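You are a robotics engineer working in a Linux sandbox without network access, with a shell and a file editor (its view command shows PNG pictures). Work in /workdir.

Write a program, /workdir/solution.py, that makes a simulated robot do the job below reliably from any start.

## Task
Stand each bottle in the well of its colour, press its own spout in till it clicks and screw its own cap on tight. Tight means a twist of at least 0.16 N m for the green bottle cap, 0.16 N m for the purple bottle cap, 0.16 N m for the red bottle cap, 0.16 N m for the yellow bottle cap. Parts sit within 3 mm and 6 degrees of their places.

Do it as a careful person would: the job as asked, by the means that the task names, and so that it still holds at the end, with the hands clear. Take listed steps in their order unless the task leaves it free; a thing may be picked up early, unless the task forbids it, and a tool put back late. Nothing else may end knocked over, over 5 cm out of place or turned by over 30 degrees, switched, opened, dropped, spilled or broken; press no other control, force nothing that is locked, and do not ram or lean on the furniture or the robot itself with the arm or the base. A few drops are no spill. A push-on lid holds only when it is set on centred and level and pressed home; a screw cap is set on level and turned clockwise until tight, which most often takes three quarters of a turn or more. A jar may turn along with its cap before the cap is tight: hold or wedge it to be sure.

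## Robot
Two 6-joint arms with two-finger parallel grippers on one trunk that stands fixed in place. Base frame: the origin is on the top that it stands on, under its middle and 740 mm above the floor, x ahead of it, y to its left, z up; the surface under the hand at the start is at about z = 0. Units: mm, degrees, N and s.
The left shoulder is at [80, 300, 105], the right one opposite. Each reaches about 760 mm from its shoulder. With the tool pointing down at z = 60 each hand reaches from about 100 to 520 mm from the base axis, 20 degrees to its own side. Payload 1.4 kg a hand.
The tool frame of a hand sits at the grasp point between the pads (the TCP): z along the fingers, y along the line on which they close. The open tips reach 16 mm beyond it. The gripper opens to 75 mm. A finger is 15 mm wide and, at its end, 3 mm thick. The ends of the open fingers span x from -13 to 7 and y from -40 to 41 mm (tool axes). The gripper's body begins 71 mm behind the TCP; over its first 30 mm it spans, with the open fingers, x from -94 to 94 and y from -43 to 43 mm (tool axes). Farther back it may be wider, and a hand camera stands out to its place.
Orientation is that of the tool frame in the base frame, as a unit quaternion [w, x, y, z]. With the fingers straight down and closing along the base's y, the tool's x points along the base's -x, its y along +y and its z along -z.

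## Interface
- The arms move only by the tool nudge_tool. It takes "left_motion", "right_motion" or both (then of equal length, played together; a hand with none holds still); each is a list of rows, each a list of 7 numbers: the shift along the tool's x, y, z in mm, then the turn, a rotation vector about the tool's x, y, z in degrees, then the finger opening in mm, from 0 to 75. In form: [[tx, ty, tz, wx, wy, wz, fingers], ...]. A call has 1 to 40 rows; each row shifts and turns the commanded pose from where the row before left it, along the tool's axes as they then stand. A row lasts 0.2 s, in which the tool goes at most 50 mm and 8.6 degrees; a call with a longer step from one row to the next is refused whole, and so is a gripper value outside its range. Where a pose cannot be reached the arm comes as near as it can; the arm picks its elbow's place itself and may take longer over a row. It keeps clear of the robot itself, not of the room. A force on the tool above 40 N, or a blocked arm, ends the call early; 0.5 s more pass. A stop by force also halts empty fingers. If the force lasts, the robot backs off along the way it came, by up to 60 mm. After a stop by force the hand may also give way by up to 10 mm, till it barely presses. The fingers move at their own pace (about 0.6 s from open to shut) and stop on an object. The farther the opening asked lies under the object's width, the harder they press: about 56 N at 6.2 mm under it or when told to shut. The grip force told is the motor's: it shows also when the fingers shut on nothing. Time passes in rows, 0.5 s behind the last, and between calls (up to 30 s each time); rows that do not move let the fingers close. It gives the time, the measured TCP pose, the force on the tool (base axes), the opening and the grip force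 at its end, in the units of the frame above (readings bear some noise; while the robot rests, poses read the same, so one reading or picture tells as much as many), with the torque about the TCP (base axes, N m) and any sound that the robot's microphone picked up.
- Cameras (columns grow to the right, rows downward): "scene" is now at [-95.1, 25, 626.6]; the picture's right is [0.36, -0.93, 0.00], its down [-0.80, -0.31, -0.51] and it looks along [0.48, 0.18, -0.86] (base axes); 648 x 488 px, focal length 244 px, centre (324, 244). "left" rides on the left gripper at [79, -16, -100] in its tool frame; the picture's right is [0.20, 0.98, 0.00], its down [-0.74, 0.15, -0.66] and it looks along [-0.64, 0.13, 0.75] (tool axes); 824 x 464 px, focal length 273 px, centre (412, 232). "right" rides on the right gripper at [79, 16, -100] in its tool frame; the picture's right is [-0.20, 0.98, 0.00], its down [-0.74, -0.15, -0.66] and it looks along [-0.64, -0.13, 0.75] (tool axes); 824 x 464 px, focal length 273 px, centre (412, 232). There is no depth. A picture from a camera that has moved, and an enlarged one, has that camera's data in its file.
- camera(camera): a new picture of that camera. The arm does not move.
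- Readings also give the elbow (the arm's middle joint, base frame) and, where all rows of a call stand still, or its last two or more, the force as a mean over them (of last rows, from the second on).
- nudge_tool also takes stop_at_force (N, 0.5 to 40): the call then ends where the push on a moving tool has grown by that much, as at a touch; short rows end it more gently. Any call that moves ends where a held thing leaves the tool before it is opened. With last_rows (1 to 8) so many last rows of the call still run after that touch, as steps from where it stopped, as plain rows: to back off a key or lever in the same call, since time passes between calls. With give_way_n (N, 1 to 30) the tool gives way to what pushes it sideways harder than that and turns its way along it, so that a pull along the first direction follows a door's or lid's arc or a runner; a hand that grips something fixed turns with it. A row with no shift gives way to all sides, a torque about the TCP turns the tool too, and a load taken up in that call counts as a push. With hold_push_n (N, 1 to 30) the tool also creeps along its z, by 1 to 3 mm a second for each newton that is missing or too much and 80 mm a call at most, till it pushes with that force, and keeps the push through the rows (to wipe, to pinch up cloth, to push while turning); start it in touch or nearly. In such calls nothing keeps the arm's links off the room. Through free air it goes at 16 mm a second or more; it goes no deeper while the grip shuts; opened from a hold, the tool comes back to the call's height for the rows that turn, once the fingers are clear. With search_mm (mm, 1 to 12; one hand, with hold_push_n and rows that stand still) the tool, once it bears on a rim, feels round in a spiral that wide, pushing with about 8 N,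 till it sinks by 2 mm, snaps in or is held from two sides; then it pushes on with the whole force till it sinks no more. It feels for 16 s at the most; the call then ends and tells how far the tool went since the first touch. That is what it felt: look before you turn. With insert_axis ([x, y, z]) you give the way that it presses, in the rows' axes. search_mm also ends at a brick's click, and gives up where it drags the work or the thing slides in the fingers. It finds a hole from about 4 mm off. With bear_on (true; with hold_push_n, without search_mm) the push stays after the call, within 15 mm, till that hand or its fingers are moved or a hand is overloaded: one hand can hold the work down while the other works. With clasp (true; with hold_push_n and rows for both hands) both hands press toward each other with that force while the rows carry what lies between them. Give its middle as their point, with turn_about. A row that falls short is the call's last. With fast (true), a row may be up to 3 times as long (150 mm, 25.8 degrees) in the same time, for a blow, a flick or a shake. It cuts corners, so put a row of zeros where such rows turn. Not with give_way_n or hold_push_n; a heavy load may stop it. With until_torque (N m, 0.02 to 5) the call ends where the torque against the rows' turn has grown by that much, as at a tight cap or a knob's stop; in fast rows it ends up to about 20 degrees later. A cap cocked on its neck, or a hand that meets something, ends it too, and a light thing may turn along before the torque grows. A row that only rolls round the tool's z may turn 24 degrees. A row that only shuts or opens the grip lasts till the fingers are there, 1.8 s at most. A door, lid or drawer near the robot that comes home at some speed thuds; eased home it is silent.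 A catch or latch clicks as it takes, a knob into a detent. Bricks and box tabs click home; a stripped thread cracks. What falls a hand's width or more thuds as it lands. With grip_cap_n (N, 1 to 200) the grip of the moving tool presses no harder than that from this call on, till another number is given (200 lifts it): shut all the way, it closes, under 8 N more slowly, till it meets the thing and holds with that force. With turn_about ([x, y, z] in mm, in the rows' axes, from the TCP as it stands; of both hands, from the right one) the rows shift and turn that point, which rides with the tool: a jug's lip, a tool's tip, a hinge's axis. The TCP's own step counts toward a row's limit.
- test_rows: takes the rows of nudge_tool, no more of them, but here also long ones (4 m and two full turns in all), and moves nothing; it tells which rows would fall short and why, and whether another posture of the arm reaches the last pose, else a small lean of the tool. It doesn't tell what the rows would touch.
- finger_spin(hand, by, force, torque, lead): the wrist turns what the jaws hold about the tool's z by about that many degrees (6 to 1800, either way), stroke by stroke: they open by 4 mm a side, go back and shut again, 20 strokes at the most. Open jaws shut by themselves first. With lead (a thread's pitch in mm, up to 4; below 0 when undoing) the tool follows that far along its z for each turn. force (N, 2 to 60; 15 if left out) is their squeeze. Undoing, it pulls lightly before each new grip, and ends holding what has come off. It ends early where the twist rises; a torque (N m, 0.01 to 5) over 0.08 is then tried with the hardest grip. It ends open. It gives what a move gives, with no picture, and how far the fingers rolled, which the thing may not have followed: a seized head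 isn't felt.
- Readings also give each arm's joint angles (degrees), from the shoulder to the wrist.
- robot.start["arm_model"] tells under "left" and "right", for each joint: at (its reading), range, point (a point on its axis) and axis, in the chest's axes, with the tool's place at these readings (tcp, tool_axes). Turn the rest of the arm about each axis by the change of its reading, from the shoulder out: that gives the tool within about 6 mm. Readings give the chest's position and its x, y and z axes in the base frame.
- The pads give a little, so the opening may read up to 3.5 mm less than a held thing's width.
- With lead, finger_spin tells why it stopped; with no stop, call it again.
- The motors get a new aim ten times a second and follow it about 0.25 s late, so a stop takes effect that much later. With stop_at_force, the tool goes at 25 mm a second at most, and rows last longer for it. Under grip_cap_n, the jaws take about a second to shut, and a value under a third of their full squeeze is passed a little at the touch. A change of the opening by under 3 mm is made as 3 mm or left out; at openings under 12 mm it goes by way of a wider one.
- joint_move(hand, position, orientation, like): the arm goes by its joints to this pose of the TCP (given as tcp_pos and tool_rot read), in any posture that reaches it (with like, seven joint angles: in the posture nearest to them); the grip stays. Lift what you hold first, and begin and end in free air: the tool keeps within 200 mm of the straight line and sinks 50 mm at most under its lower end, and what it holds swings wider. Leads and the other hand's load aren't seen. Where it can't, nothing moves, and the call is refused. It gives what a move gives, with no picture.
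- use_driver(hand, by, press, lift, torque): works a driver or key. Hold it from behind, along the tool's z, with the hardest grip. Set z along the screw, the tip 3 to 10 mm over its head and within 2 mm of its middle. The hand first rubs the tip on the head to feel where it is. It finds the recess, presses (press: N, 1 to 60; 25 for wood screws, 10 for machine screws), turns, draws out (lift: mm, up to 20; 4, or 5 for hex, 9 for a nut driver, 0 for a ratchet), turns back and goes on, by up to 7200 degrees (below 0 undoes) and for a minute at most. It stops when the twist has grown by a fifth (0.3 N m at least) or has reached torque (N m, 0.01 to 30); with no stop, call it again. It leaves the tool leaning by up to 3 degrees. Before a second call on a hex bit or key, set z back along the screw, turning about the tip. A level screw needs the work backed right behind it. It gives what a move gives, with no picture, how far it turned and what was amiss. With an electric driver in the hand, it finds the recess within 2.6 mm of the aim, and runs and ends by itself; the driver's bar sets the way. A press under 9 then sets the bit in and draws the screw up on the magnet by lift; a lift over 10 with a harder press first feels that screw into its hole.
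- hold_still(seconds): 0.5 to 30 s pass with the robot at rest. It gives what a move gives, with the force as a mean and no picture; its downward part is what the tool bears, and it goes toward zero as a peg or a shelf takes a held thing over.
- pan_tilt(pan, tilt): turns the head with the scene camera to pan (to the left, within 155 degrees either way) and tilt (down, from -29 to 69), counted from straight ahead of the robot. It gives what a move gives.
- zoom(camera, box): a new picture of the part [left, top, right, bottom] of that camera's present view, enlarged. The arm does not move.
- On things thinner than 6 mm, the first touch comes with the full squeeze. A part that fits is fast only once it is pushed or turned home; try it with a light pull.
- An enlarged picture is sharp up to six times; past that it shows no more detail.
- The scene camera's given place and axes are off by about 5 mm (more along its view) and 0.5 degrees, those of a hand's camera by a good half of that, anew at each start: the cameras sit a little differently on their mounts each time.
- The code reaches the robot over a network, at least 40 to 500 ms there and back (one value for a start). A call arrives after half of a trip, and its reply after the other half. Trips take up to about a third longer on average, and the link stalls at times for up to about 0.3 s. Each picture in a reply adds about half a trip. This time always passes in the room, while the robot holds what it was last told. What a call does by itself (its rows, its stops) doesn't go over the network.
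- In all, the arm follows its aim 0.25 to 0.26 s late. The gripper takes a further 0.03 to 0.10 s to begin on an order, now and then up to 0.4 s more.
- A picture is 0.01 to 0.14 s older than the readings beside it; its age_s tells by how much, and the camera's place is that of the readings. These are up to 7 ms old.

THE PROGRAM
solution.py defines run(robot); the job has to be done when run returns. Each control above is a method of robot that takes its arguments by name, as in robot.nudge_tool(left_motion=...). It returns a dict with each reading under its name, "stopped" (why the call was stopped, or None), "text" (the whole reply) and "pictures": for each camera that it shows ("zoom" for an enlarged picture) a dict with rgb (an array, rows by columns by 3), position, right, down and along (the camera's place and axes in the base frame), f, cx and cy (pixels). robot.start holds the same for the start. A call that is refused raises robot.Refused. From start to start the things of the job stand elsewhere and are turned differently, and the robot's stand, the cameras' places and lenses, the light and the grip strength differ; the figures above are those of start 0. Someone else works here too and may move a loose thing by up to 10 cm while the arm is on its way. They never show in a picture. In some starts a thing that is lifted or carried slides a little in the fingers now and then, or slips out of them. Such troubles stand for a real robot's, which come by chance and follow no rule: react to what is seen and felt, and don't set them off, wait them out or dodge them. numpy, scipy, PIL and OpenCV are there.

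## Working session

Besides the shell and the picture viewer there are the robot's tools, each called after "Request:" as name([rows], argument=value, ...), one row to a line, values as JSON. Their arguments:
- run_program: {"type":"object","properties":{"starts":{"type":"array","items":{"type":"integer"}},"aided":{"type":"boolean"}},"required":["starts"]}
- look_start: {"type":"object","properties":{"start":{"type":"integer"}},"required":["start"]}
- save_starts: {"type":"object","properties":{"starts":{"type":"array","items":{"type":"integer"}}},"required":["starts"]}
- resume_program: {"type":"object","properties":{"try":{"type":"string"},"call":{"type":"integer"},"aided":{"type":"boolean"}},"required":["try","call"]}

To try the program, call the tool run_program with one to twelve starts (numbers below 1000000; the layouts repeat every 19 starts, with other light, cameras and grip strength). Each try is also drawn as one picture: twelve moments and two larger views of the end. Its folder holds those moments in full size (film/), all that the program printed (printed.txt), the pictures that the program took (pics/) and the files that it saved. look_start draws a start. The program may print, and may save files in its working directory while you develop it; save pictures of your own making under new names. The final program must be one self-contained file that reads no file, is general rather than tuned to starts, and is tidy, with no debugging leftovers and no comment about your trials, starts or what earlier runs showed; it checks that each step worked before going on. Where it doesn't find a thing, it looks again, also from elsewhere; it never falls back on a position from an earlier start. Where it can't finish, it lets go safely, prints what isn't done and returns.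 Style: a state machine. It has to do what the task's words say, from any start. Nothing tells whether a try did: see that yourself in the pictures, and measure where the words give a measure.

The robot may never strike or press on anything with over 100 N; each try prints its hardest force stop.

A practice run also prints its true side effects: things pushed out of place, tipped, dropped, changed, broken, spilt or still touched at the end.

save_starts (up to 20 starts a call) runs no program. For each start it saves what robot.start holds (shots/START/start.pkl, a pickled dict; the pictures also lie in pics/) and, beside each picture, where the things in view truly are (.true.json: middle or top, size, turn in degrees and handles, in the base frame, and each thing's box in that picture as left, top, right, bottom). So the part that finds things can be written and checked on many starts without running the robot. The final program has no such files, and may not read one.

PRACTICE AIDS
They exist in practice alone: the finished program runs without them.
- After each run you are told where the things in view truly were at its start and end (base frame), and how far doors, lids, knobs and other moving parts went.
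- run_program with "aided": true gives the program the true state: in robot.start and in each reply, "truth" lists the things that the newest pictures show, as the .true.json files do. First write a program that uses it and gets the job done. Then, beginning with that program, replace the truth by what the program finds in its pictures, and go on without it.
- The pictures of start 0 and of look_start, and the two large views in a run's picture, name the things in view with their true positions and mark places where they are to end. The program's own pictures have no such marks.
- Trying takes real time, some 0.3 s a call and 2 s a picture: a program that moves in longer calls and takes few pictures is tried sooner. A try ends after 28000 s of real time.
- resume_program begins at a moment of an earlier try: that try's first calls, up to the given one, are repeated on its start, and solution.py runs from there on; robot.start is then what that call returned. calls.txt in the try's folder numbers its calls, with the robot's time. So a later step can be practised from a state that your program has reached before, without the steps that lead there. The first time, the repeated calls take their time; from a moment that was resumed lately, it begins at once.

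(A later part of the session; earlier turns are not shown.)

View /workdir/v/m.png

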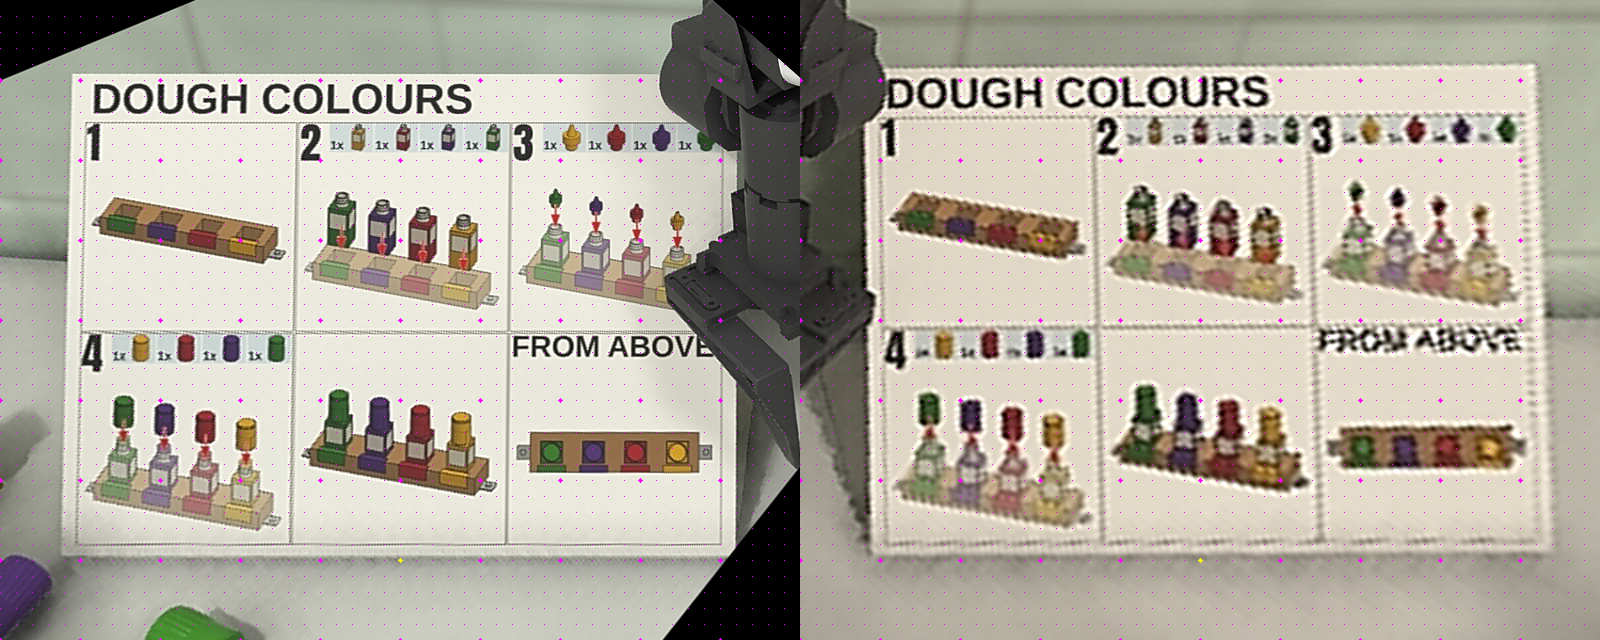

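```bash
cd /workdir; ls -la . dev runs shots/0 shots/0/pics; cat dev/kin.py; cat dev/vis.py
```

```text
.:
total 44
drwxr-xr-x  8 agent agent 4096 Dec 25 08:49 .
drwxr-xr-x 22 root  root  4096 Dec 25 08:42 ..
drwxr-xr-x  2 agent agent 4096 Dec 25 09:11 dev
drwxr-xr-x  2 agent agent 4096 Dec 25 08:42 pics
drwxr-xr-x  7 agent agent 4096 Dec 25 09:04 runs
drwxr-xr-x 21 agent agent 4096 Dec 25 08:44 shots
-rw-r--r--  1 agent agent 4782 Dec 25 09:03 solution.py
drwxr-xr-x  3 agent agent 4096 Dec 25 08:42 start0
drwxr-xr-x  2 agent agent 4096 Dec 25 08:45 v

dev:
total 80
drwxr-xr-x 2 agent agent  4096 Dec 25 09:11 .
drwxr-xr-x 8 agent agent  4096 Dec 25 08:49 ..
-rw-r--r-- 1 agent agent 13192 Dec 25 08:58 ba.pkl
-rw-r--r-- 1 agent agent  6264 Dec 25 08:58 ba.py
-rw-r--r-- 1 agent agent  1587 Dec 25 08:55 c0.py
-rw-r--r-- 1 agent agent   952 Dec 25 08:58 err.py
-rw-r--r-- 1 agent agent  2179 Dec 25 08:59 err2.py
-rw-r--r-- 1 agent agent  1343 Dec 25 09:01 g0.py
-rw-r--r-- 1 agent agent  3062 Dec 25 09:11 g1.py
-rw-r--r-- 1 agent agent   837 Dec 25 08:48 k0.py
-rw-r--r-- 1 agent agent  1983 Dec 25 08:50 kin.py
-rw-r--r-- 1 agent agent   707 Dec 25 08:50 mont.py
-rw-r--r-- 1 agent agent  1408 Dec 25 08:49 p1.py
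-rw-r--r-- 1 agent agent  2609 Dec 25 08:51 p2.py
-rw-r--r-- 1 agent agent  2799 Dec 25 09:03 p3.py
-rw-r--r-- 1 agent agent  3692 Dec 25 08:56 vis.py

runs:
total 28
drwxr-xr-x 7 agent agent 4096 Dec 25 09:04 .
drwxr-xr-x 8 agent agent 4096 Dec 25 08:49 ..
drwxr-xr-x 3 agent agent 4096 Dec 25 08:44 002_start1
drwxr-xr-x 4 agent agent 4096 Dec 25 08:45 003_start0
drwxr-xr-x 4 agent agent 4096 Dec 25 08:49 004_start3
drwxr-xr-x 4 agent agent 4096 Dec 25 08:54 005_start0
drwxr-xr-x 4 agent agent 4096 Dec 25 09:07 006_start12

shots/0:
total 3184
drwxr-xr-x  3 agent agent    4096 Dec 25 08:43 .
drwxr-xr-x 21 agent agent    4096 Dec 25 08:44 ..
drwxr-xr-x  2 agent agent    4096 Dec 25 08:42 pics
-rw-r--r--  1 agent agent 3247387 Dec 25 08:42 start.pkl

shots/0/pics:
total 1532
drwxr-xr-x 2 agent agent   4096 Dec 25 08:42 .
drwxr-xr-x 3 agent agent   4096 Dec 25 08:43 ..
-rw-r--r-- 1 agent agent    190 Jan  1  1970 000_left.json
-rw-r--r-- 1 agent agent 499988 Jan  1  1970 000_left.png
-rw-r--r-- 1 agent agent   2181 Jan  1  1970 000_left.true.json
-rw-r--r-- 1 agent agent    194 Jan  1  1970 000_right.json
-rw-r--r-- 1 agent agent 565063 Jan  1  1970 000_right.png
-rw-r--r-- 1 agent agent   2157 Jan  1  1970 000_right.true.json
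-rw-r--r-- 1 agent agent    194 Jan  1  1970 000_scene.json
-rw-r--r-- 1 agent agent 463823 Jan  1  1970 000_scene.png
-rw-r--r-- 1 agent agent   2389 Jan  1  1970 000_scene.true.json
import numpy as np
from scipy.spatial.transform import Rotation as Rot
SIDE={'left':1.,'right':-1.}
def rot(axis,deg):
    a=np.asarray(axis,float); return Rot.from_rotvec(a/np.linalg.norm(a)*np.radians(deg)).as_matrix()
def rx(d):
    c,s=np.cos(np.radians(d)),np.sin(np.radians(d)); return np.array([[1,0,0],[0,c,-s],[0,s,c]])
def ry(d):
    c,s=np.cos(np.radians(d)),np.sin(np.radians(d)); return np.array([[c,0,s],[0,1,0],[-s,0,c]])
def rz(d):
    c,s=np.cos(np.radians(d)),np.sin(np.radians(d)); return np.array([[c,-s,0],[s,c,0],[0,0,1]])
def T(R,p):
    M=np.eye(4);M[:3,:3]=R;M[:3,3]=p;return M
def qread(r,h):
    a=r[h+'_joint angles'];s=SIDE[h]
    return np.array([-s*a[0],a[1],a[3]-90,a[4],s*(a[5]-90),-s*a[6]])
def fk(h,q):
    R=rz(q[0]);p=np.array([60,300*SIDE[h],105.])+R@[20,0,0]
    R=R@ry(q[1]);p=p+R@[0,0,264]
    R=R@ry(q[2]);p=p+R@[245,0,60]
    R=R@ry(q[3]);p=p+R@[74,0,0]
    R=R@rz(q[4])@rx(q[5])
    return T(R@ry(90),p+R@[166.3,0,-44])
def ik(h,M):
    R=M[:3,:3];W=M[:3,3]-R@[44,0,166.3]-[60,300*SIDE[h],105]
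    q1=np.degrees(np.arctan2(W[1],W[0]))
    L=rz(-q1)@R@ry(-90)
    q5=np.degrees(np.arcsin(np.clip(L[1,0],-1,1)));ph=np.arctan2(-L[2,0],L[0,0])
    q6=np.degrees(np.arctan2(-L[1,2],L[1,1]))
    r=np.hypot(W[0],W[1])-20-74*np.cos(ph);z=W[2]+74*np.sin(ph)
    d=np.hypot(r,z);b=np.hypot(245,60)
    if d>264+b: return None
    q2=np.degrees(np.arctan2(r,z)-np.arccos(np.clip((264**2+d*d-b*b)/(2*264*d),-1,1)))
    q3=np.degrees(np.arccos(np.clip((d*d-264**2-b*b)/(2*264*b),-1,1))-np.arctan2(245,60))
    return np.array([q1,q2,q3,np.degrees(ph)-q2-q3,q5,q6])
def tcp(r,h):
    w,x,y,z=r[h+'_tool_rot'];return T(Rot.from_quat([x,y,z,w]).as_matrix(),r[h+'_tcp_pos'])
def step(A,B):
    D=np.linalg.inv(A)@B
    return list(D[:3,3])+list(np.degrees(Rot.from_matrix(D[:3,:3]).as_rotvec()))
def proj(p,X):
    d=np.asarray(X,float)-p['position'];z=d@p['along']
    return np.stack([p['cx']+p['f']*(d@p['right'])/z,p['cy']+p['f']*(d@p['down'])/z],-1)
import cv2
COLOURS=('green','purple','red','yellow')
CODE={'green':1,'purple':2,'red':3,'yellow':4,'wood':5}
def apply(M,P): return np.asarray(P,float)@M[:3,:3].T+M[:3,3]
def inv(M): return T(M[:3,:3].T,-M[:3,:3].T@M[:3,3])
def twist(x): return T(Rot.from_rotvec(np.radians(x[3:6])).as_matrix(),x[:3])
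def balance(rgb):
    im=rgb[::3,::3].reshape(-1,3).astype(np.float32)
    hi,lo=im.max(1),im.min(1)
    grey=(hi>0.75*np.percentile(hi,90))&(hi-lo<0.25*hi)&(hi<250)
    return np.median(im[grey]/im[grey].mean(1,keepdims=True),0)
class View:
    def __init__(s,p,white):
        s.pose=T(np.column_stack([p['right'],p['down'],p['along']]),p['position'])
        s.pose[:3,:3]=Rot.from_matrix(s.pose[:3,:3]).as_matrix()
        s.f=p['f'];s.c=np.array([p['cx']-.5,p['cy']-.5])
        s.rgb=cv2.GaussianBlur((p['rgb']/white).astype(np.float32),(0,0),0.7)
        h,sa,v=cv2.split(cv2.cvtColor(s.rgb,cv2.COLOR_RGB2HSV))
        L=np.zeros(h.shape,np.uint8);ok=sa*v>14
        L[ok&(h>18)&(h<40)&(sa>.27)]=5
        L[ok&(h>80)&(h<135)&(sa>.33)]=1
        L[ok&(h>250)&(h<300)&(sa>.27)]=2
        L[ok&((h>340)|(h<10))&(sa>.38)]=3
        L[ok&(h>35.5)&(h<55)&(sa>.5)]=4
        s.label=L
    def px(s,P): return s.c+s.f*P[...,:2]/P[...,2:]
def box(x,y,z): return np.array([[a,b,c] for a in x for b in y for c in z],float)
def lathe(*prof,n=48):
    a=np.arange(n)*2*np.pi/n
    return np.concatenate([np.column_stack([r*np.cos(a),r*np.sin(a),np.full(n,z)]) for r,z in prof])
def outline(view,pieces,M,spacing=5):
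    """returns per point: (piece idx, vertex a, vertex b, t), normals"""
    hulls=[]
    for k,V in enumerate(pieces):
        P=apply(M,V)
        if P[:,2].min()<8: continue
        uv=view.px(P);i=cv2.convexHull(uv.astype(np.float32),returnPoints=False).ravel()
        e=np.roll(uv[i],-1,0)-uv[i];ln=np.linalg.norm(e,axis=1)+1e-9
        n=np.column_stack([e[:,1],-e[:,0]])/ln[:,None]
        hulls.append((k,i,uv[i],n,ln,P[i,2]))
    out=[];N=[]
    off=np.cumsum([0]+[len(V) for V in pieces])
    for k,i,uv,n,ln,z in hulls:
        cum=np.concatenate([[0],np.cumsum(ln)]);s=np.arange(spacing/2,cum[-1],max(spacing,cum[-1]/3000))
        j=np.searchsorted(cum,s)-1;t=(s-cum[j])/ln[j];j2=(j+1)%len(i)
        p=uv[j]+t[:,None]*(uv[j2]-uv[j]);t=t*z[j]/(t*z[j]+(1-t)*z[j2])
        keep=(p>3).all(1)&(p<np.array(view.label.shape[::-1])-4).all(1)
        for k2,_,uv2,n2,_,_ in hulls:
            if k2!=k: keep&=((p+n[j])@n2.T-(uv2*n2).sum(1)).max(1)>0.5
        out.append(np.column_stack([off[k]+i[j],off[k]+i[j2],t])[keep]);N.append(n[j][keep])
    if not out: return np.zeros((0,3)),np.zeros((0,2))
    return np.concatenate(out),np.concatenate(N)
def pts(pieces,ref):
    V=np.concatenate(pieces);a=V[ref[:,0].astype(int)];b=V[ref[:,1].astype(int)]
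    return a+ref[:,2:]*(b-a)
def sample(img,p,interp=cv2.INTER_LINEAR):
    p=p.astype(np.float32);return cv2.remap(img,p[...,0],p[...,1],interp,borderMode=cv2.BORDER_REPLICATE)
def edges(view,codes,uv,n,reach):
    t=np.arange(-reach-2,reach+3.)
    ins=np.isin(sample(view.label,uv[:,None]+t[None,:,None]*n[:,None],cv2.INTER_NEAREST),codes)
    tr=ins[:,:-3]&ins[:,1:-2]&~ins[:,2:-1]&~ins[:,3:]
    tm=t[1:-2]+.5
    k=np.where(tr,np.abs(tm),1e9).argmin(1);ok=tr[np.arange(len(k)),k]
    at=uv+tm[k][:,None]*n
    t=np.arange(-3.5,3.6,.5);tan=n[:,::-1]*[1,-1]
    prof=sum(sample(view.rgb,at[:,None]+t[None,:,None]*n[:,None]+d*tan[:,None]) for d in(-1,0,1))/3
    g=np.linalg.norm(prof[:,2:]-prof[:,:-2],axis=2)
    k=g[:,1:-1].argmax(1)+1;r=np.arange(len(k));a,b,c=g[r,k-1],g[r,k],g[r,k+1]
    d=t[1:-1][k]+.5*np.clip(.5*(a-c)/np.minimum(a-2*b+c,-1e-6),-1,1)
    out=prof[:,-1].max(1)
    return at+d[:,None]*n,ok,out
```

```bash
cd /workdir; cat solution.py; cat dev/ba.py; cat dev/err2.py; cat dev/g0.py; cat dev/g1.py; cat dev/mont.py
```

```text
import numpy as np
from scipy.spatial.transform import Rotation as Rot
SIDE={'left':1.,'right':-1.}
def rot(axis,deg):
    a=np.asarray(axis,float); return Rot.from_rotvec(a/np.linalg.norm(a)*np.radians(deg)).as_matrix()
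def rx(d):
    c,s=np.cos(np.radians(d)),np.sin(np.radians(d)); return np.array([[1,0,0],[0,c,-s],[0,s,c]])
def ry(d):
    c,s=np.cos(np.radians(d)),np.sin(np.radians(d)); return np.array([[c,0,s],[0,1,0],[-s,0,c]])
def rz(d):
    c,s=np.cos(np.radians(d)),np.sin(np.radians(d)); return np.array([[c,-s,0],[s,c,0],[0,0,1]])
def T(R,p):
    M=np.eye(4);M[:3,:3]=R;M[:3,3]=p;return M
def qread(r,h):
    a=r[h+'_joint angles'];s=SIDE[h]
    return np.array([-s*a[0],a[1],a[3]-90,a[4],s*(a[5]-90),-s*a[6]])
def fk(h,q):
    R=rz(q[0]);p=np.array([60,300*SIDE[h],105.])+R@[20,0,0]
    R=R@ry(q[1]);p=p+R@[0,0,264]
    R=R@ry(q[2]);p=p+R@[245,0,60]
    R=R@ry(q[3]);p=p+R@[74,0,0]
    R=R@rz(q[4])@rx(q[5])
    return T(R@ry(90),p+R@[166.3,0,-44])
def ik(h,M):
    R=M[:3,:3];W=M[:3,3]-R@[44,0,166.3]-[60,300*SIDE[h],105]
    q1=np.degrees(np.arctan2(W[1],W[0]))
    L=rz(-q1)@R@ry(-90)
    q5=np.degrees(np.arcsin(np.clip(L[1,0],-1,1)));ph=np.arctan2(-L[2,0],L[0,0])
    q6=np.degrees(np.arctan2(-L[1,2],L[1,1]))
    r=np.hypot(W[0],W[1])-20-74*np.cos(ph);z=W[2]+74*np.sin(ph)
    d=np.hypot(r,z);b=np.hypot(245,60)
    if d>264+b: return None
    q2=np.degrees(np.arctan2(r,z)-np.arccos(np.clip((264**2+d*d-b*b)/(2*264*d),-1,1)))
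    q3=np.degrees(np.arccos(np.clip((d*d-264**2-b*b)/(2*264*b),-1,1))-np.arctan2(245,60))
    return np.array([q1,q2,q3,np.degrees(ph)-q2-q3,q5,q6])
def tcp(r,h):
    w,x,y,z=r[h+'_tool_rot'];return T(Rot.from_quat([x,y,z,w]).as_matrix(),r[h+'_tcp_pos'])
def step(A,B):
    D=np.linalg.inv(A)@B
    return list(D[:3,3])+list(np.degrees(Rot.from_matrix(D[:3,:3]).as_rotvec()))
def proj(p,X):
    d=np.asarray(X,float)-p['position'];z=d@p['along']
    return np.stack([p['cx']+p['f']*(d@p['right'])/z,p['cy']+p['f']*(d@p['down'])/z],-1)
import pickle
np.set_printoptions(precision=1,suppress=True,linewidth=170)
def run(robot):
    r=robot.start;h='left'
    cmd=[tcp(r,h)];log=[]
    def play(Ms,g=75,**k):
        Ms=[cmd[0]]+Ms;rows=[step(a,b)+[g] for a,b in zip(Ms,Ms[1:])];cmd[0]=Ms[-1]
        for i in range(0,len(rows),40): r=robot.nudge_tool(**{h+'_motion':[[float(v) for v in x] for x in rows[i:i+40]]},**k)
        return r
    def goq(q,g=75):
        q0=ik(h,cmd[0]);q=np.array(q,float);n=int(np.ceil(np.abs(q-q0).max()/4))+1
        return play([fk(h,q0+(q-q0)*(i+1)/n) for i in range(n)]+[fk(h,q)]*2,g)
    def err(r,M): return np.r_[tcp(r,h)[:3,3]-M[:3,3],np.degrees(Rot.from_matrix(tcp(r,h)[:3,:3]@M[:3,:3].T).as_rotvec())]
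    def mag(e): return '%.1f/%.2f'%(np.linalg.norm(e[:3]),np.linalg.norm(e[3:]))
    rng=np.random.default_rng(0)
    q0=np.array([-20,-5,15,45,0,0.]);goq(q0)
    for mode in ('still','int','qdither','qdither2','qdither+int'):
        for t in range(5):
            q=q0+rng.uniform(-1,1,6)*[8,5,5,8,20,30];M=fk(h,q);r=goq(q);out=[mag(err(r,M))];b=np.zeros(6)
            for k in range(4):
                if 'int' in mode and (k or mode=='int'): b-=0.7*(ik(h,tcp(r,h))-q)
                if mode in('still','int'): r=play([fk(h,q+b)]*3)
                else:
                    amp=np.array([.5,.6,.6,1.3,.8,.8])*(1.6 if mode=='qdither2' else 1)
                    r=play([fk(h,q+b+amp*a) for a in (1,1,-.8,-.8,.6,.6,-.45,-.45,.3,.3,-.15,-.15,0,0)])
                out.append(mag(err(r,M)))
            print(mode,out,(ik(h,tcp(r,h))-q)*10)
    goq(q0);q=q0.copy()
    for j in range(6):
        o=[]
        for d in [.2]*8+[-.2]*10+[.2]*2:
            q[j]+=d;r=play([fk(h,q)]*2);o.append(ik(h,tcp(r,h))[j]-q0[j])
        print(j,np.array(o)*10)
    goq([-20,0,15,70,0,0])
    for g in (75,50,25,0):
        r=play([cmd[0]]*6,g);print(g,r[h+'_grip_width'],r[h+'_finger_force'])
        log.append((g,r[h+'_grip_width'],tcp(r,h),[robot.camera(camera=h)['pictures'][h],robot.zoom(camera=h,box=[310,130,516,246])['pictures']['zoom']]))
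    pickle.dump(log,open('log.pkl','wb'))
    M=T(ry(180),[250,330,120]);goq(ik(h,M),0);M=T(ry(180),[250,330,35]);r=goq(ik(h,M),0);print('above',err(r,M))
    r=play([T(ry(180),[250,330,35-2*i]) for i in range(1,16)],0,stop_at_force=6);print(r['text'][:600])
    r=robot.nudge_tool(left_motion=[[0,0,-10,0,0,0,0]]*2+[[0]*7]*2);print(r[h+'_tcp_pos'],r[h+'_force'])
    r=robot.nudge_tool(left_motion=[[0]*7]*20,hold_push_n=10);print(r['text'][:600])
    r=robot.nudge_tool(left_motion=[[0,0,-10,0,0,0,0]]*2+[[0]*7]*2);print(r[h+'_tcp_pos'],r[h+'_force'])
    r=robot.nudge_tool(left_motion=[[0]*7]*3,hold_push_n=15,search_mm=3);print(r['text'][:600])
    r=robot.nudge_tool(left_motion=[[0,0,-10,0,0,0,0]]*2+[[0]*7]*2);print(r[h+'_tcp_pos'],r[h+'_force'])
exec(open('dev/kin.py').read());exec(open('dev/vis.py').read())
import pickle,sys
sys.path.insert(0,'dev')
from mont import mont
from scipy.optimize import least_squares
np.set_printoptions(precision=2,suppress=True,linewidth=170)
D=pickle.load(open('runs/005_start0/log.pkl','rb'));L=D['log']
wS=balance(L[0]['p']['rgb']);wH=np.median([balance(l['p']['rgb']) for l in L[15:]],0)
DIM=dict(rl=144.6,rw=33.7,rh=31.5,pitch=72,tl=23.7,ty=22.3,tz=11,te=.4,br=18,bh=70,cr=16,ch=22,cc=1.,sp=6.5,s0=-16,s1=-6,s2=2,sf=10.5,sc=5,st=1.7,s3=16)
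def shapes(d):
    S={'cap':[lathe((d['cr'],-d['ch']),(d['cr'],d['ch']-d['cc']),(d['cr']-d['cc'],d['ch']))],
       'spout':[lathe((d['sp']-1,d['s0']),(d['sp'],d['s0']+1),(d['sp'],d['s1'])),lathe((d['sf'],d['s1']),(d['sf'],d['s2'])),lathe((d['sc'],d['s2']),(d['st'],d['s3']))],
       'bottle':[box((-d['br'],d['br']),(-d['br'],d['br']),(-44,d['bh']-44))],
       'rack':[box((-d['rl'],d['rl']),(-d['rw'],d['rw']),(0,d['rh']))]}
    for i in range(4): S['tag%d'%i]=[box((d['pitch']*(1.5-i)-d['tl'],d['pitch']*(1.5-i)+d['tl']),(d['ty'],d['rw']+d['te']),(d['tz'],d['rh']+d['te']))]
    return S
objs=[]
for t in D['truth']:
    w=t['name'].split()
    if w[0] in COLOURS:
        R=rz(t['yaw'])@(ry(-90) if t['tilt'] else np.eye(3));c=np.array(t['centre'])
        if w[-1]=='spout': c[2]=10.5
        objs.append(dict(name=t['name'],M=T(R,c),parts=[(w[-1],[CODE[w[0]]])]))
objs.append(dict(name='rack',M=T(rz(45),[415.5,145,0]),parts=[('rack',[1,2,3,4,5])]+[('tag%d'%i,[i+1]) for i in range(4)]))
def draw(v,C,S,s=1):
    im=cv2.resize(np.clip(v.rgb,0,255).astype(np.uint8),None,fx=s,fy=s,interpolation=cv2.INTER_CUBIC)
    for o in objs:
        for k,_ in o['parts']:
            M=inv(C)@o['M'];ref,n=outline(v,S[k],M,3)
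            if len(ref):
                for p in v.px(apply(M,pts(S[k],ref))): cv2.circle(im,tuple(np.round((p+.5)*s-.5).astype(int)),0,(0,255,255))
    return im
def coarse(v,C,S,rng):
    P=[];K=[]
    for o in objs:
        for k,codes in o['parts']:
            if k=='rack': continue
            V=np.concatenate(S[k]);c=V.mean(0);V=c+0.6*(V[np.linspace(0,len(V)-1,8).astype(int)]-c)
            P.append(apply(inv(C)@o['M'],V));K+=[codes[0]]*8
    P=np.concatenate(P);K=np.array(K);k=P[:,2]>20;P=P[k];K=K[k]
    dt=np.stack([cv2.distanceTransform((v.label!=c).astype(np.uint8),cv2.DIST_L2,3) for c in range(5)])
    X=np.zeros(6);
    for sc in (1,.5,.25,.12):
        xs=X+np.random.default_rng(0).normal(size=(3000,6))*rng*sc
        Q=np.einsum('nij,pj->npi',Rot.from_rotvec(np.radians(xs[:,3:])).as_matrix(),P)+xs[:,None,:3]
        uv=np.round(v.px(Q)).astype(int);H,W=v.label.shape
        ins=(uv>=0).all(2)&(uv[...,0]<W)&(uv[...,1]<H)
        d=np.where(ins,dt[K[None],uv[...,1].clip(0,H-1),uv[...,0].clip(0,W-1)],99)
        X=xs[(np.minimum(d,8*sc+2).sum(1)+((xs/rng)**2).sum(1)).argmin()]
    return C@inv(twist(X))
def measure(v,C,S,reach):
    out=[]
    for oi,o in enumerate(objs):
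        for k,codes in o['parts']:
            M=inv(C)@o['M'];ref,n=outline(v,S[k],M,5)
            if not len(ref): continue
            at,ok,lum=edges(v,codes,v.px(apply(M,pts(S[k],ref))),n,reach)
            ok&=lum>80
            if ok.sum()>4: out.append((oi,k,ref[ok],n[ok],at[ok]))
    return out
def resid(v,C,S,ms,Ms=None):
    return np.concatenate([((v.px(apply(inv(C)@(Ms[oi] if Ms else objs[oi]['M']),pts(S[k],ref)))-at)*n).sum(1) for oi,k,ref,n,at in ms]+[np.zeros(0)])
def refine(vs,C,S,reaches=(10,6,4,3)):
    for reach in reaches:
        ms=[measure(v,C,S,reach) for v in vs]
        f=lambda x:np.concatenate([resid(v,C@twist(x),S,m) for v,m in zip(vs,ms)]+[x*.05])
        r=least_squares(f,np.zeros(6),loss='cauchy',f_scale=reach/4,max_nfev=12);C=C@twist(r.x)
    return C,np.median(np.abs(r.fun)),len(r.fun)
if __name__=='__main__':
    S=shapes(DIM)
    sv=[View(l['p'],wS) for l in L[1:15]];hv=[View(l['p'],wH) for l in L[15:]]
    rack=objs.pop()
    C=coarse(sv[-1],sv[-1].pose,S,np.array([4,4,4,.5,.5,.5]));C,e,n=refine(sv,C,S);print(step(sv[0].pose,C)@np.eye(6),e,n)
    objs.append(rack);rack['M'][:3,3]+=[0,5,0]
    for reach in (12,8,5,3):
        ms=[m for m in measure(sv[-1],C,S,reach) if m[0]==12]
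        r=least_squares(lambda x:resid(sv[-1],C,S,ms,{12:rack['M']@twist([x[0],x[1],0,0,0,x[2]])}),np.zeros(3),loss='cauchy');rack['M']=rack['M']@twist([r.x[0],r.x[1],0,0,0,r.x[2]])
    print(rack['M'])
    Cs=[C]
    for v in hv:
        C=coarse(v,v.pose,S,np.array([5,5,5,3,3,3]));C,e,n=refine([v],C,S);Cs.append(C)
    groups=[sv]+[[v] for v in hv]
    keys=[k for k in DIM if k not in('te','cc')];M0=[o['M'].copy() for o in objs]
    for it in range(8):
        S=shapes(DIM)
        ms=[[measure(v,C,S,3) for v in g] for g,C in zip(groups,Cs)]
        nd=len(keys);no=3*len(objs);ng=nd+no
        H=np.zeros((ng+6*len(Cs),)*2);b=np.zeros(len(H));tot=[]
        def unpack(x):
            d=dict(DIM)
            for k,a in zip(keys,x): d[k]+=a
            return d,[T(rz(y[2])@o['M'][:3,:3],o['M'][:3,3]+[y[0],y[1],0]) for o,y in zip(objs,x[nd:ng].reshape(-1,3))]
        pert=[unpack(np.eye(ng)[i]*.01) for i in range(ng)];pert=[(shapes(d),M) for d,M in pert]
        for gi,(g,C,m) in enumerate(zip(groups,Cs,ms)):
            F=lambda C,S,Ms:np.concatenate([resid(v,C,S,mm,Ms) for v,mm in zip(g,m)])
            r=F(C,S,None);J=np.column_stack([(F(C,S2,M2)-r)/.01 for S2,M2 in pert]+[(F(C@twist(np.eye(6)[i]*.01),S,None)-r)/.01 for i in range(6)])
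            w=1/(1+(r/.5)**2);ix=np.r_[:ng,ng+6*gi:ng+6*gi+6]
            H[np.ix_(ix,ix)]+=J.T@(w[:,None]*J);b[ix]-=J.T@(w*r);tot.append(np.median(np.abs(r)))
        for oi in range(12):
            for j in range(2): i=nd+3*oi+j;H[i,i]+=300;b[i]+=300*(M0[oi][j,3]-objs[oi]['M'][j,3])
        x=np.linalg.solve(H+np.eye(len(H))*.1,b)
        d,Ms=unpack(x);DIM.update(d)
        for o,M in zip(objs,Ms): o['M']=M
        Cs=[C@twist(x[ng+6*i:ng+6*i+6]) for i,C in enumerate(Cs)]
        print(np.median(tot),{k:round(float(a),2) for k,a in DIM.items()})
    print(np.array(tot));print(objs[-1]['M'],step(sv[0].pose,Cs[0])@np.eye(6))
    pickle.dump((DIM,objs,Cs,tot),open('dev/ba.pkl','wb'))
    S=shapes(DIM);mont([draw(sv[-1],Cs[0],S)[:464],draw(hv[1],Cs[2],S),draw(hv[8],Cs[9],S),draw(hv[12],Cs[13],S)],2)
exec(open('dev/ba.py').read().split("if __name__")[0])
DIM,objs,Cs,tot=pickle.load(open('dev/ba.pkl','rb'))
obs=[]
for l,C,t in zip(L[15:],Cs[1:],tot[1:]):
    v=View(l['p'],wH);X=inv(tcp(l['r'],'left'))@v.pose
    if t<.2: obs.append((l['tag'],v.pose,C))
Q=[ik('left',o[1]@inv(X)) for o in obs]
def frames(q,dl=np.zeros(8),tl=np.zeros(10)):
    F=[];R=rz(q[0]);p=np.array([60,300,105.]);F.append((p,R[:,2]))
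    p=p+R@[20+dl[0],dl[5],0];R=R@rx(tl[0])@ry(q[1]);F.append((p,R[:,1]))
    p=p+R@[0,0,264+dl[1]];R=R@rx(tl[1])@rz(tl[2])@ry(q[2]);F.append((p,R[:,1]))
    p=p+R@[245+dl[2],0,60];R=R@rx(tl[3])@rz(tl[4])@ry(q[3]);F.append((p,R[:,1]))
    p=p+R@[74+dl[3],0,0];R=R@rx(tl[5])@rz(q[4]);F.append((p,R[:,2]))
    R=R@ry(tl[6])@rx(q[5]);F.append((p,R[:,0]))
    return F,T(R@ry(90),p+R@[166.3,0,-44])
def torque(q):
    F,M=frames(q)
    ms=[(1,1.3,(F[1][0]+F[2][0])/2),(2,1.0,(F[2][0]+F[3][0])/2),(3,.45,F[4][0]),(4,.4,F[4][0]),(5,.6,apply(M,[-40,0,-90]))]
    return np.array([sum(np.cross(c-F[j][0],[0,0,-9.81e-3*m])@F[j][1] for k,m,c in ms if k>=j) for j in range(6)])
TQ=[torque(q) for q in Q];print(np.array(TQ).min(0),np.array(TQ).max(0))
G=dict(off=6,cam=6,sag=6,play=6,base=6,len=8,tilt=10,gain=6,flex=2)
def fit(use,show=True):
    idx={};n=0
    for k in use: idx[k]=slice(n,n+G[k]);n+=G[k]
    def model(x,q,tq):
        g=lambda k:x[idx[k]] if k in idx else np.zeros(G[k])
        qq=q+g('off')+g('sag')*tq+g('play')*np.tanh(tq/.05)+g('gain')*q/100
        M=frames(qq,g('len'),g('tilt'))[1]
        up=M[2,:3]
        B=T(np.eye(3),[60,300,0])
        return B@twist(g('base'))@inv(B)@M@twist([0,0,0,g('flex')[0]*up[1],-g('flex')[1]*up[0],0])@twist(g('cam'))@X
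    f=lambda x:np.concatenate([np.array(step(model(x,q,t),o[2]))*[1,1,1,4,4,4] for q,t,o in zip(Q,TQ,obs)]+[x*.15])
    r=least_squares(f,np.zeros(n),loss='soft_l1',f_scale=.5);e=r.fun[:-n].reshape(-1,6)/[1,1,1,4,4,4]
    print(use,'rms',np.sqrt((e**2).mean(0)))
    for k in use: print('     ',k,r.x[idx[k]])
for use in (['off','cam','sag'],['off','cam','sag','base'],['off','cam','sag','play'],['off','cam','sag','len','tilt'],['off','cam','sag','gain'],['off','cam','sag','flex'],list(G)): fit(use)
exec(open('dev/kin.py').read());exec(open('dev/vis.py').read())
import json,sys,pickle;sys.path.insert(0,'dev')
from mont import mont
from PIL import Image
def load(f):
    p={k:np.array(v) for k,v in json.load(open(f+'.json')).items()};p['rgb']=np.array(Image.open(f+'.png').convert('RGB'));return p
def rect(p,O,u,v,ur,vr,s,grid=10,gam=1):
    a,b=np.meshgrid(np.arange(ur[0],ur[1],1/s),np.arange(vr[1],vr[0],-1/s))
    uv=proj(p,O+a[...,None]*u+b[...,None]*v).astype(np.float32)-.5
    r=cv2.remap((255*(p['rgb']/255)**gam).astype(np.uint8),uv[...,0],uv[...,1],cv2.INTER_CUBIC)
    for i in range(ur[0],ur[1],grid):
        for j in range(vr[0],vr[1],grid):
            cv2.circle(r,(int((i-ur[0])*s),int((vr[1]-j)*s)),2 if (i%(5*grid)==0 and j%(5*grid)==0) else 0,(255,255,0) if i==j==0 else (255,0,255),-1)
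    return r
if __name__=='__main__':
    M=fk('left',[-20,-10,0,10,-70,0]);a=rect(load('runs/004_start3/pics/006_zoom'),apply(M,[0,-37.5,0]),M[:3,2],-M[:3,0],(-200,40),(-110,130),2.7,gam=.6)
    M=fk('left',[-20,-10,0,10,-70,-90]);b=rect(load('runs/004_start3/pics/017_zoom'),apply(M,[7,0,0]),M[:3,2],-M[:3,1],(-200,40),(-120,120),2.7,gam=.6)
    p=pickle.load(open('runs/005_start0/log.pkl','rb'))['log'][0]['p']
    R=T(rz(45),[415.7,149.9,0]);c=rect(p,R[:3,3],R[:3,0],R[:3,1],(-900,900),(-900,900),.36,100)
    mont([a,b,c],3)
exec(open('dev/g0.py').read().split("if __name__")[0])
from scipy.optimize import least_squares
np.set_printoptions(precision=2,suppress=True,linewidth=170)
DIM,objs,Cs,tot=pickle.load(open('dev/ba.pkl','rb'))
p=load('runs/003_start0/pics/001_zoom');C=Cs[0]
p.update(position=C[:3,3],right=C[:3,0],down=C[:3,1],along=C[:3,2])
Lf=T(rz(-129),[557,-139,0]);ph=np.radians(62)
a=rect(p,apply(Lf,[0,-96.5,0]),Lf[:3,0],Lf[:3,:3]@[0,np.cos(ph),np.sin(ph)],(-250,250),(-50,350),1.6,10)
p=pickle.load(open('shots/8/start.pkl','rb'))['pictures']['scene'];Lf=T(rz(-45),[617,132,0])
b=rect(p,apply(Lf,[0,-96.5,0]),Lf[:3,0],Lf[:3,:3]@[0,np.cos(ph),np.sin(ph)],(-250,250),(-50,350),1.6,10)
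mont([a,b],2)
# fingertips
import glob
Z=pickle.load(open(glob.glob('runs/*_start12/log.pkl')[0],'rb'))
def dark(v):
    hi=v.rgb.max(2);lo=v.rgb.min(2);v.label=((hi<0.55*np.percentile(hi,70))&(hi-lo<18)).astype(np.uint8);return v
def tips(d,w):
    t0,t1,xb,xs,ch,t2=d
    V=np.array([[7,0,16-ch],[7-ch,0,16],[7-ch,t0,16],[7,t0,16-ch],[xb,0,16],[xb,t0,16],[7,0,-4],[7,t1,-4],[xs,0,-4],[xs,t2,-4]])
    return [(V+[0,w/2,0])*[1,s,1] for s in(1,-1)]
groups=[]
w0=balance(Z[0][3][0]['rgb']);groups.append([(dark(View(z[3][1],w0)),z[1],inv(z[2])@View(z[3][1],w0).pose) for z in Z[:3]])
for s in range(19):
    d=pickle.load(open(f'shots/{s}/start.pkl','rb'))
    for h in SIDE:
        v=dark(View(d['pictures'][h],balance(d['pictures'][h]['rgb'])));groups.append([(v,d[h+'_grip_width'],inv(tcp(d,h))@v.pose)])
print(np.array([g[0][2][:3,3] for g in groups[1::2]]).std(0),np.mean([g[0][2] for g in groups[1::2]],0).round(4))
d=np.array([2.6,7,-5,-22,.5,5.]);offs=[]
def fit(g,d,x,free):
    if not x.any():
        best=None
        for k in range(1500):
            y=np.random.normal(size=3)*3.5;sc=0
            for v,w,X in g:
                for s in(1,-1):
                    P=np.array([[5,1.3,14.5],[5,2,8],[0,1.3,12],[9,1.3,18],[7,5.5,13],[0,-2.5,14],[7,7,4]]);P=(P+[0,w/2,0])*[1,s,1]
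                    sc+=sample(v.label,v.px(apply(inv(X),P-y))[None],cv2.INTER_NEAREST)[0]@[1,1,1,-1,-1,-1,-1]
            sc-=.002*y@y
            if best is None or sc>best[0]: best=(sc,y)
        x=best[1]
    for reach in (6,4,3,3):
        ms=[]
        for v,w,X in g:
            S=tips(d,w);M=inv(T(np.eye(3),x)@X);ref,n=outline(v,S,M,2);P=pts(S,ref);k=P[:,2]>-1;ref,n,P=ref[k],n[k],P[k]
            at,ok,lum=edges(v,[1],v.px(apply(M,P)),n,reach*(3 if v.f>500 and reach>3 else 1));ms.append((ref[ok],n[ok],at[ok]))
        f=lambda y:np.concatenate([((v.px(apply(inv(T(np.eye(3),y[:3])@X),pts(tips(y[3:] if free else d,w),ref)))-at)*n).sum(1) for (v,w,X),(ref,n,at) in zip(g,ms)]+[(y-y0)*.05])
        y0=np.r_[x,d] if free else x;r=least_squares(f,y0,loss='cauchy',f_scale=.7);x=r.x[:3]
        if free: d=r.x[3:]
    return x,d,np.median(np.abs(r.fun))
x,d,e=fit(groups[0],d,np.zeros(3),True);x,d,e=fit(groups[0],d,x,True);print(x,d,e)
o=np.array([np.r_[r[0],r[2]] for r in [fit(g,d,np.zeros(3),False) for g in groups[1:]]]);print(o[::2].T,o[1::2].T,np.median(o,0),o.std(0),sep='\n')
import sys
from PIL import Image, ImageDraw
def mont(files,cols,out='v/m.png',w=None):
    ims=[Image.open(f).convert('RGB') if isinstance(f,str) else Image.fromarray(f) for f in files]
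    w=w or max(i.width for i in ims)
    ims=[i.resize((w,int(i.height*w/i.width)),Image.LANCZOS) if i.width!=w else i for i in ims]
    h=max(i.height for i in ims)
    im=Image.new('RGB',(w*cols,h*((len(ims)+cols-1)//cols)))
    for k,(i,f) in enumerate(zip(ims,files)):
        if isinstance(f,str): ImageDraw.Draw(i).text((3,3),f.split('/')[-1],fill=(255,0,255))
        im.paste(i,((k%cols)*w,(k//cols)*h))
    im.save(out)
if __name__=='__main__':
    mont(sys.argv[3:],int(sys.argv[1]),w=int(sys.argv[2]) or None)
```

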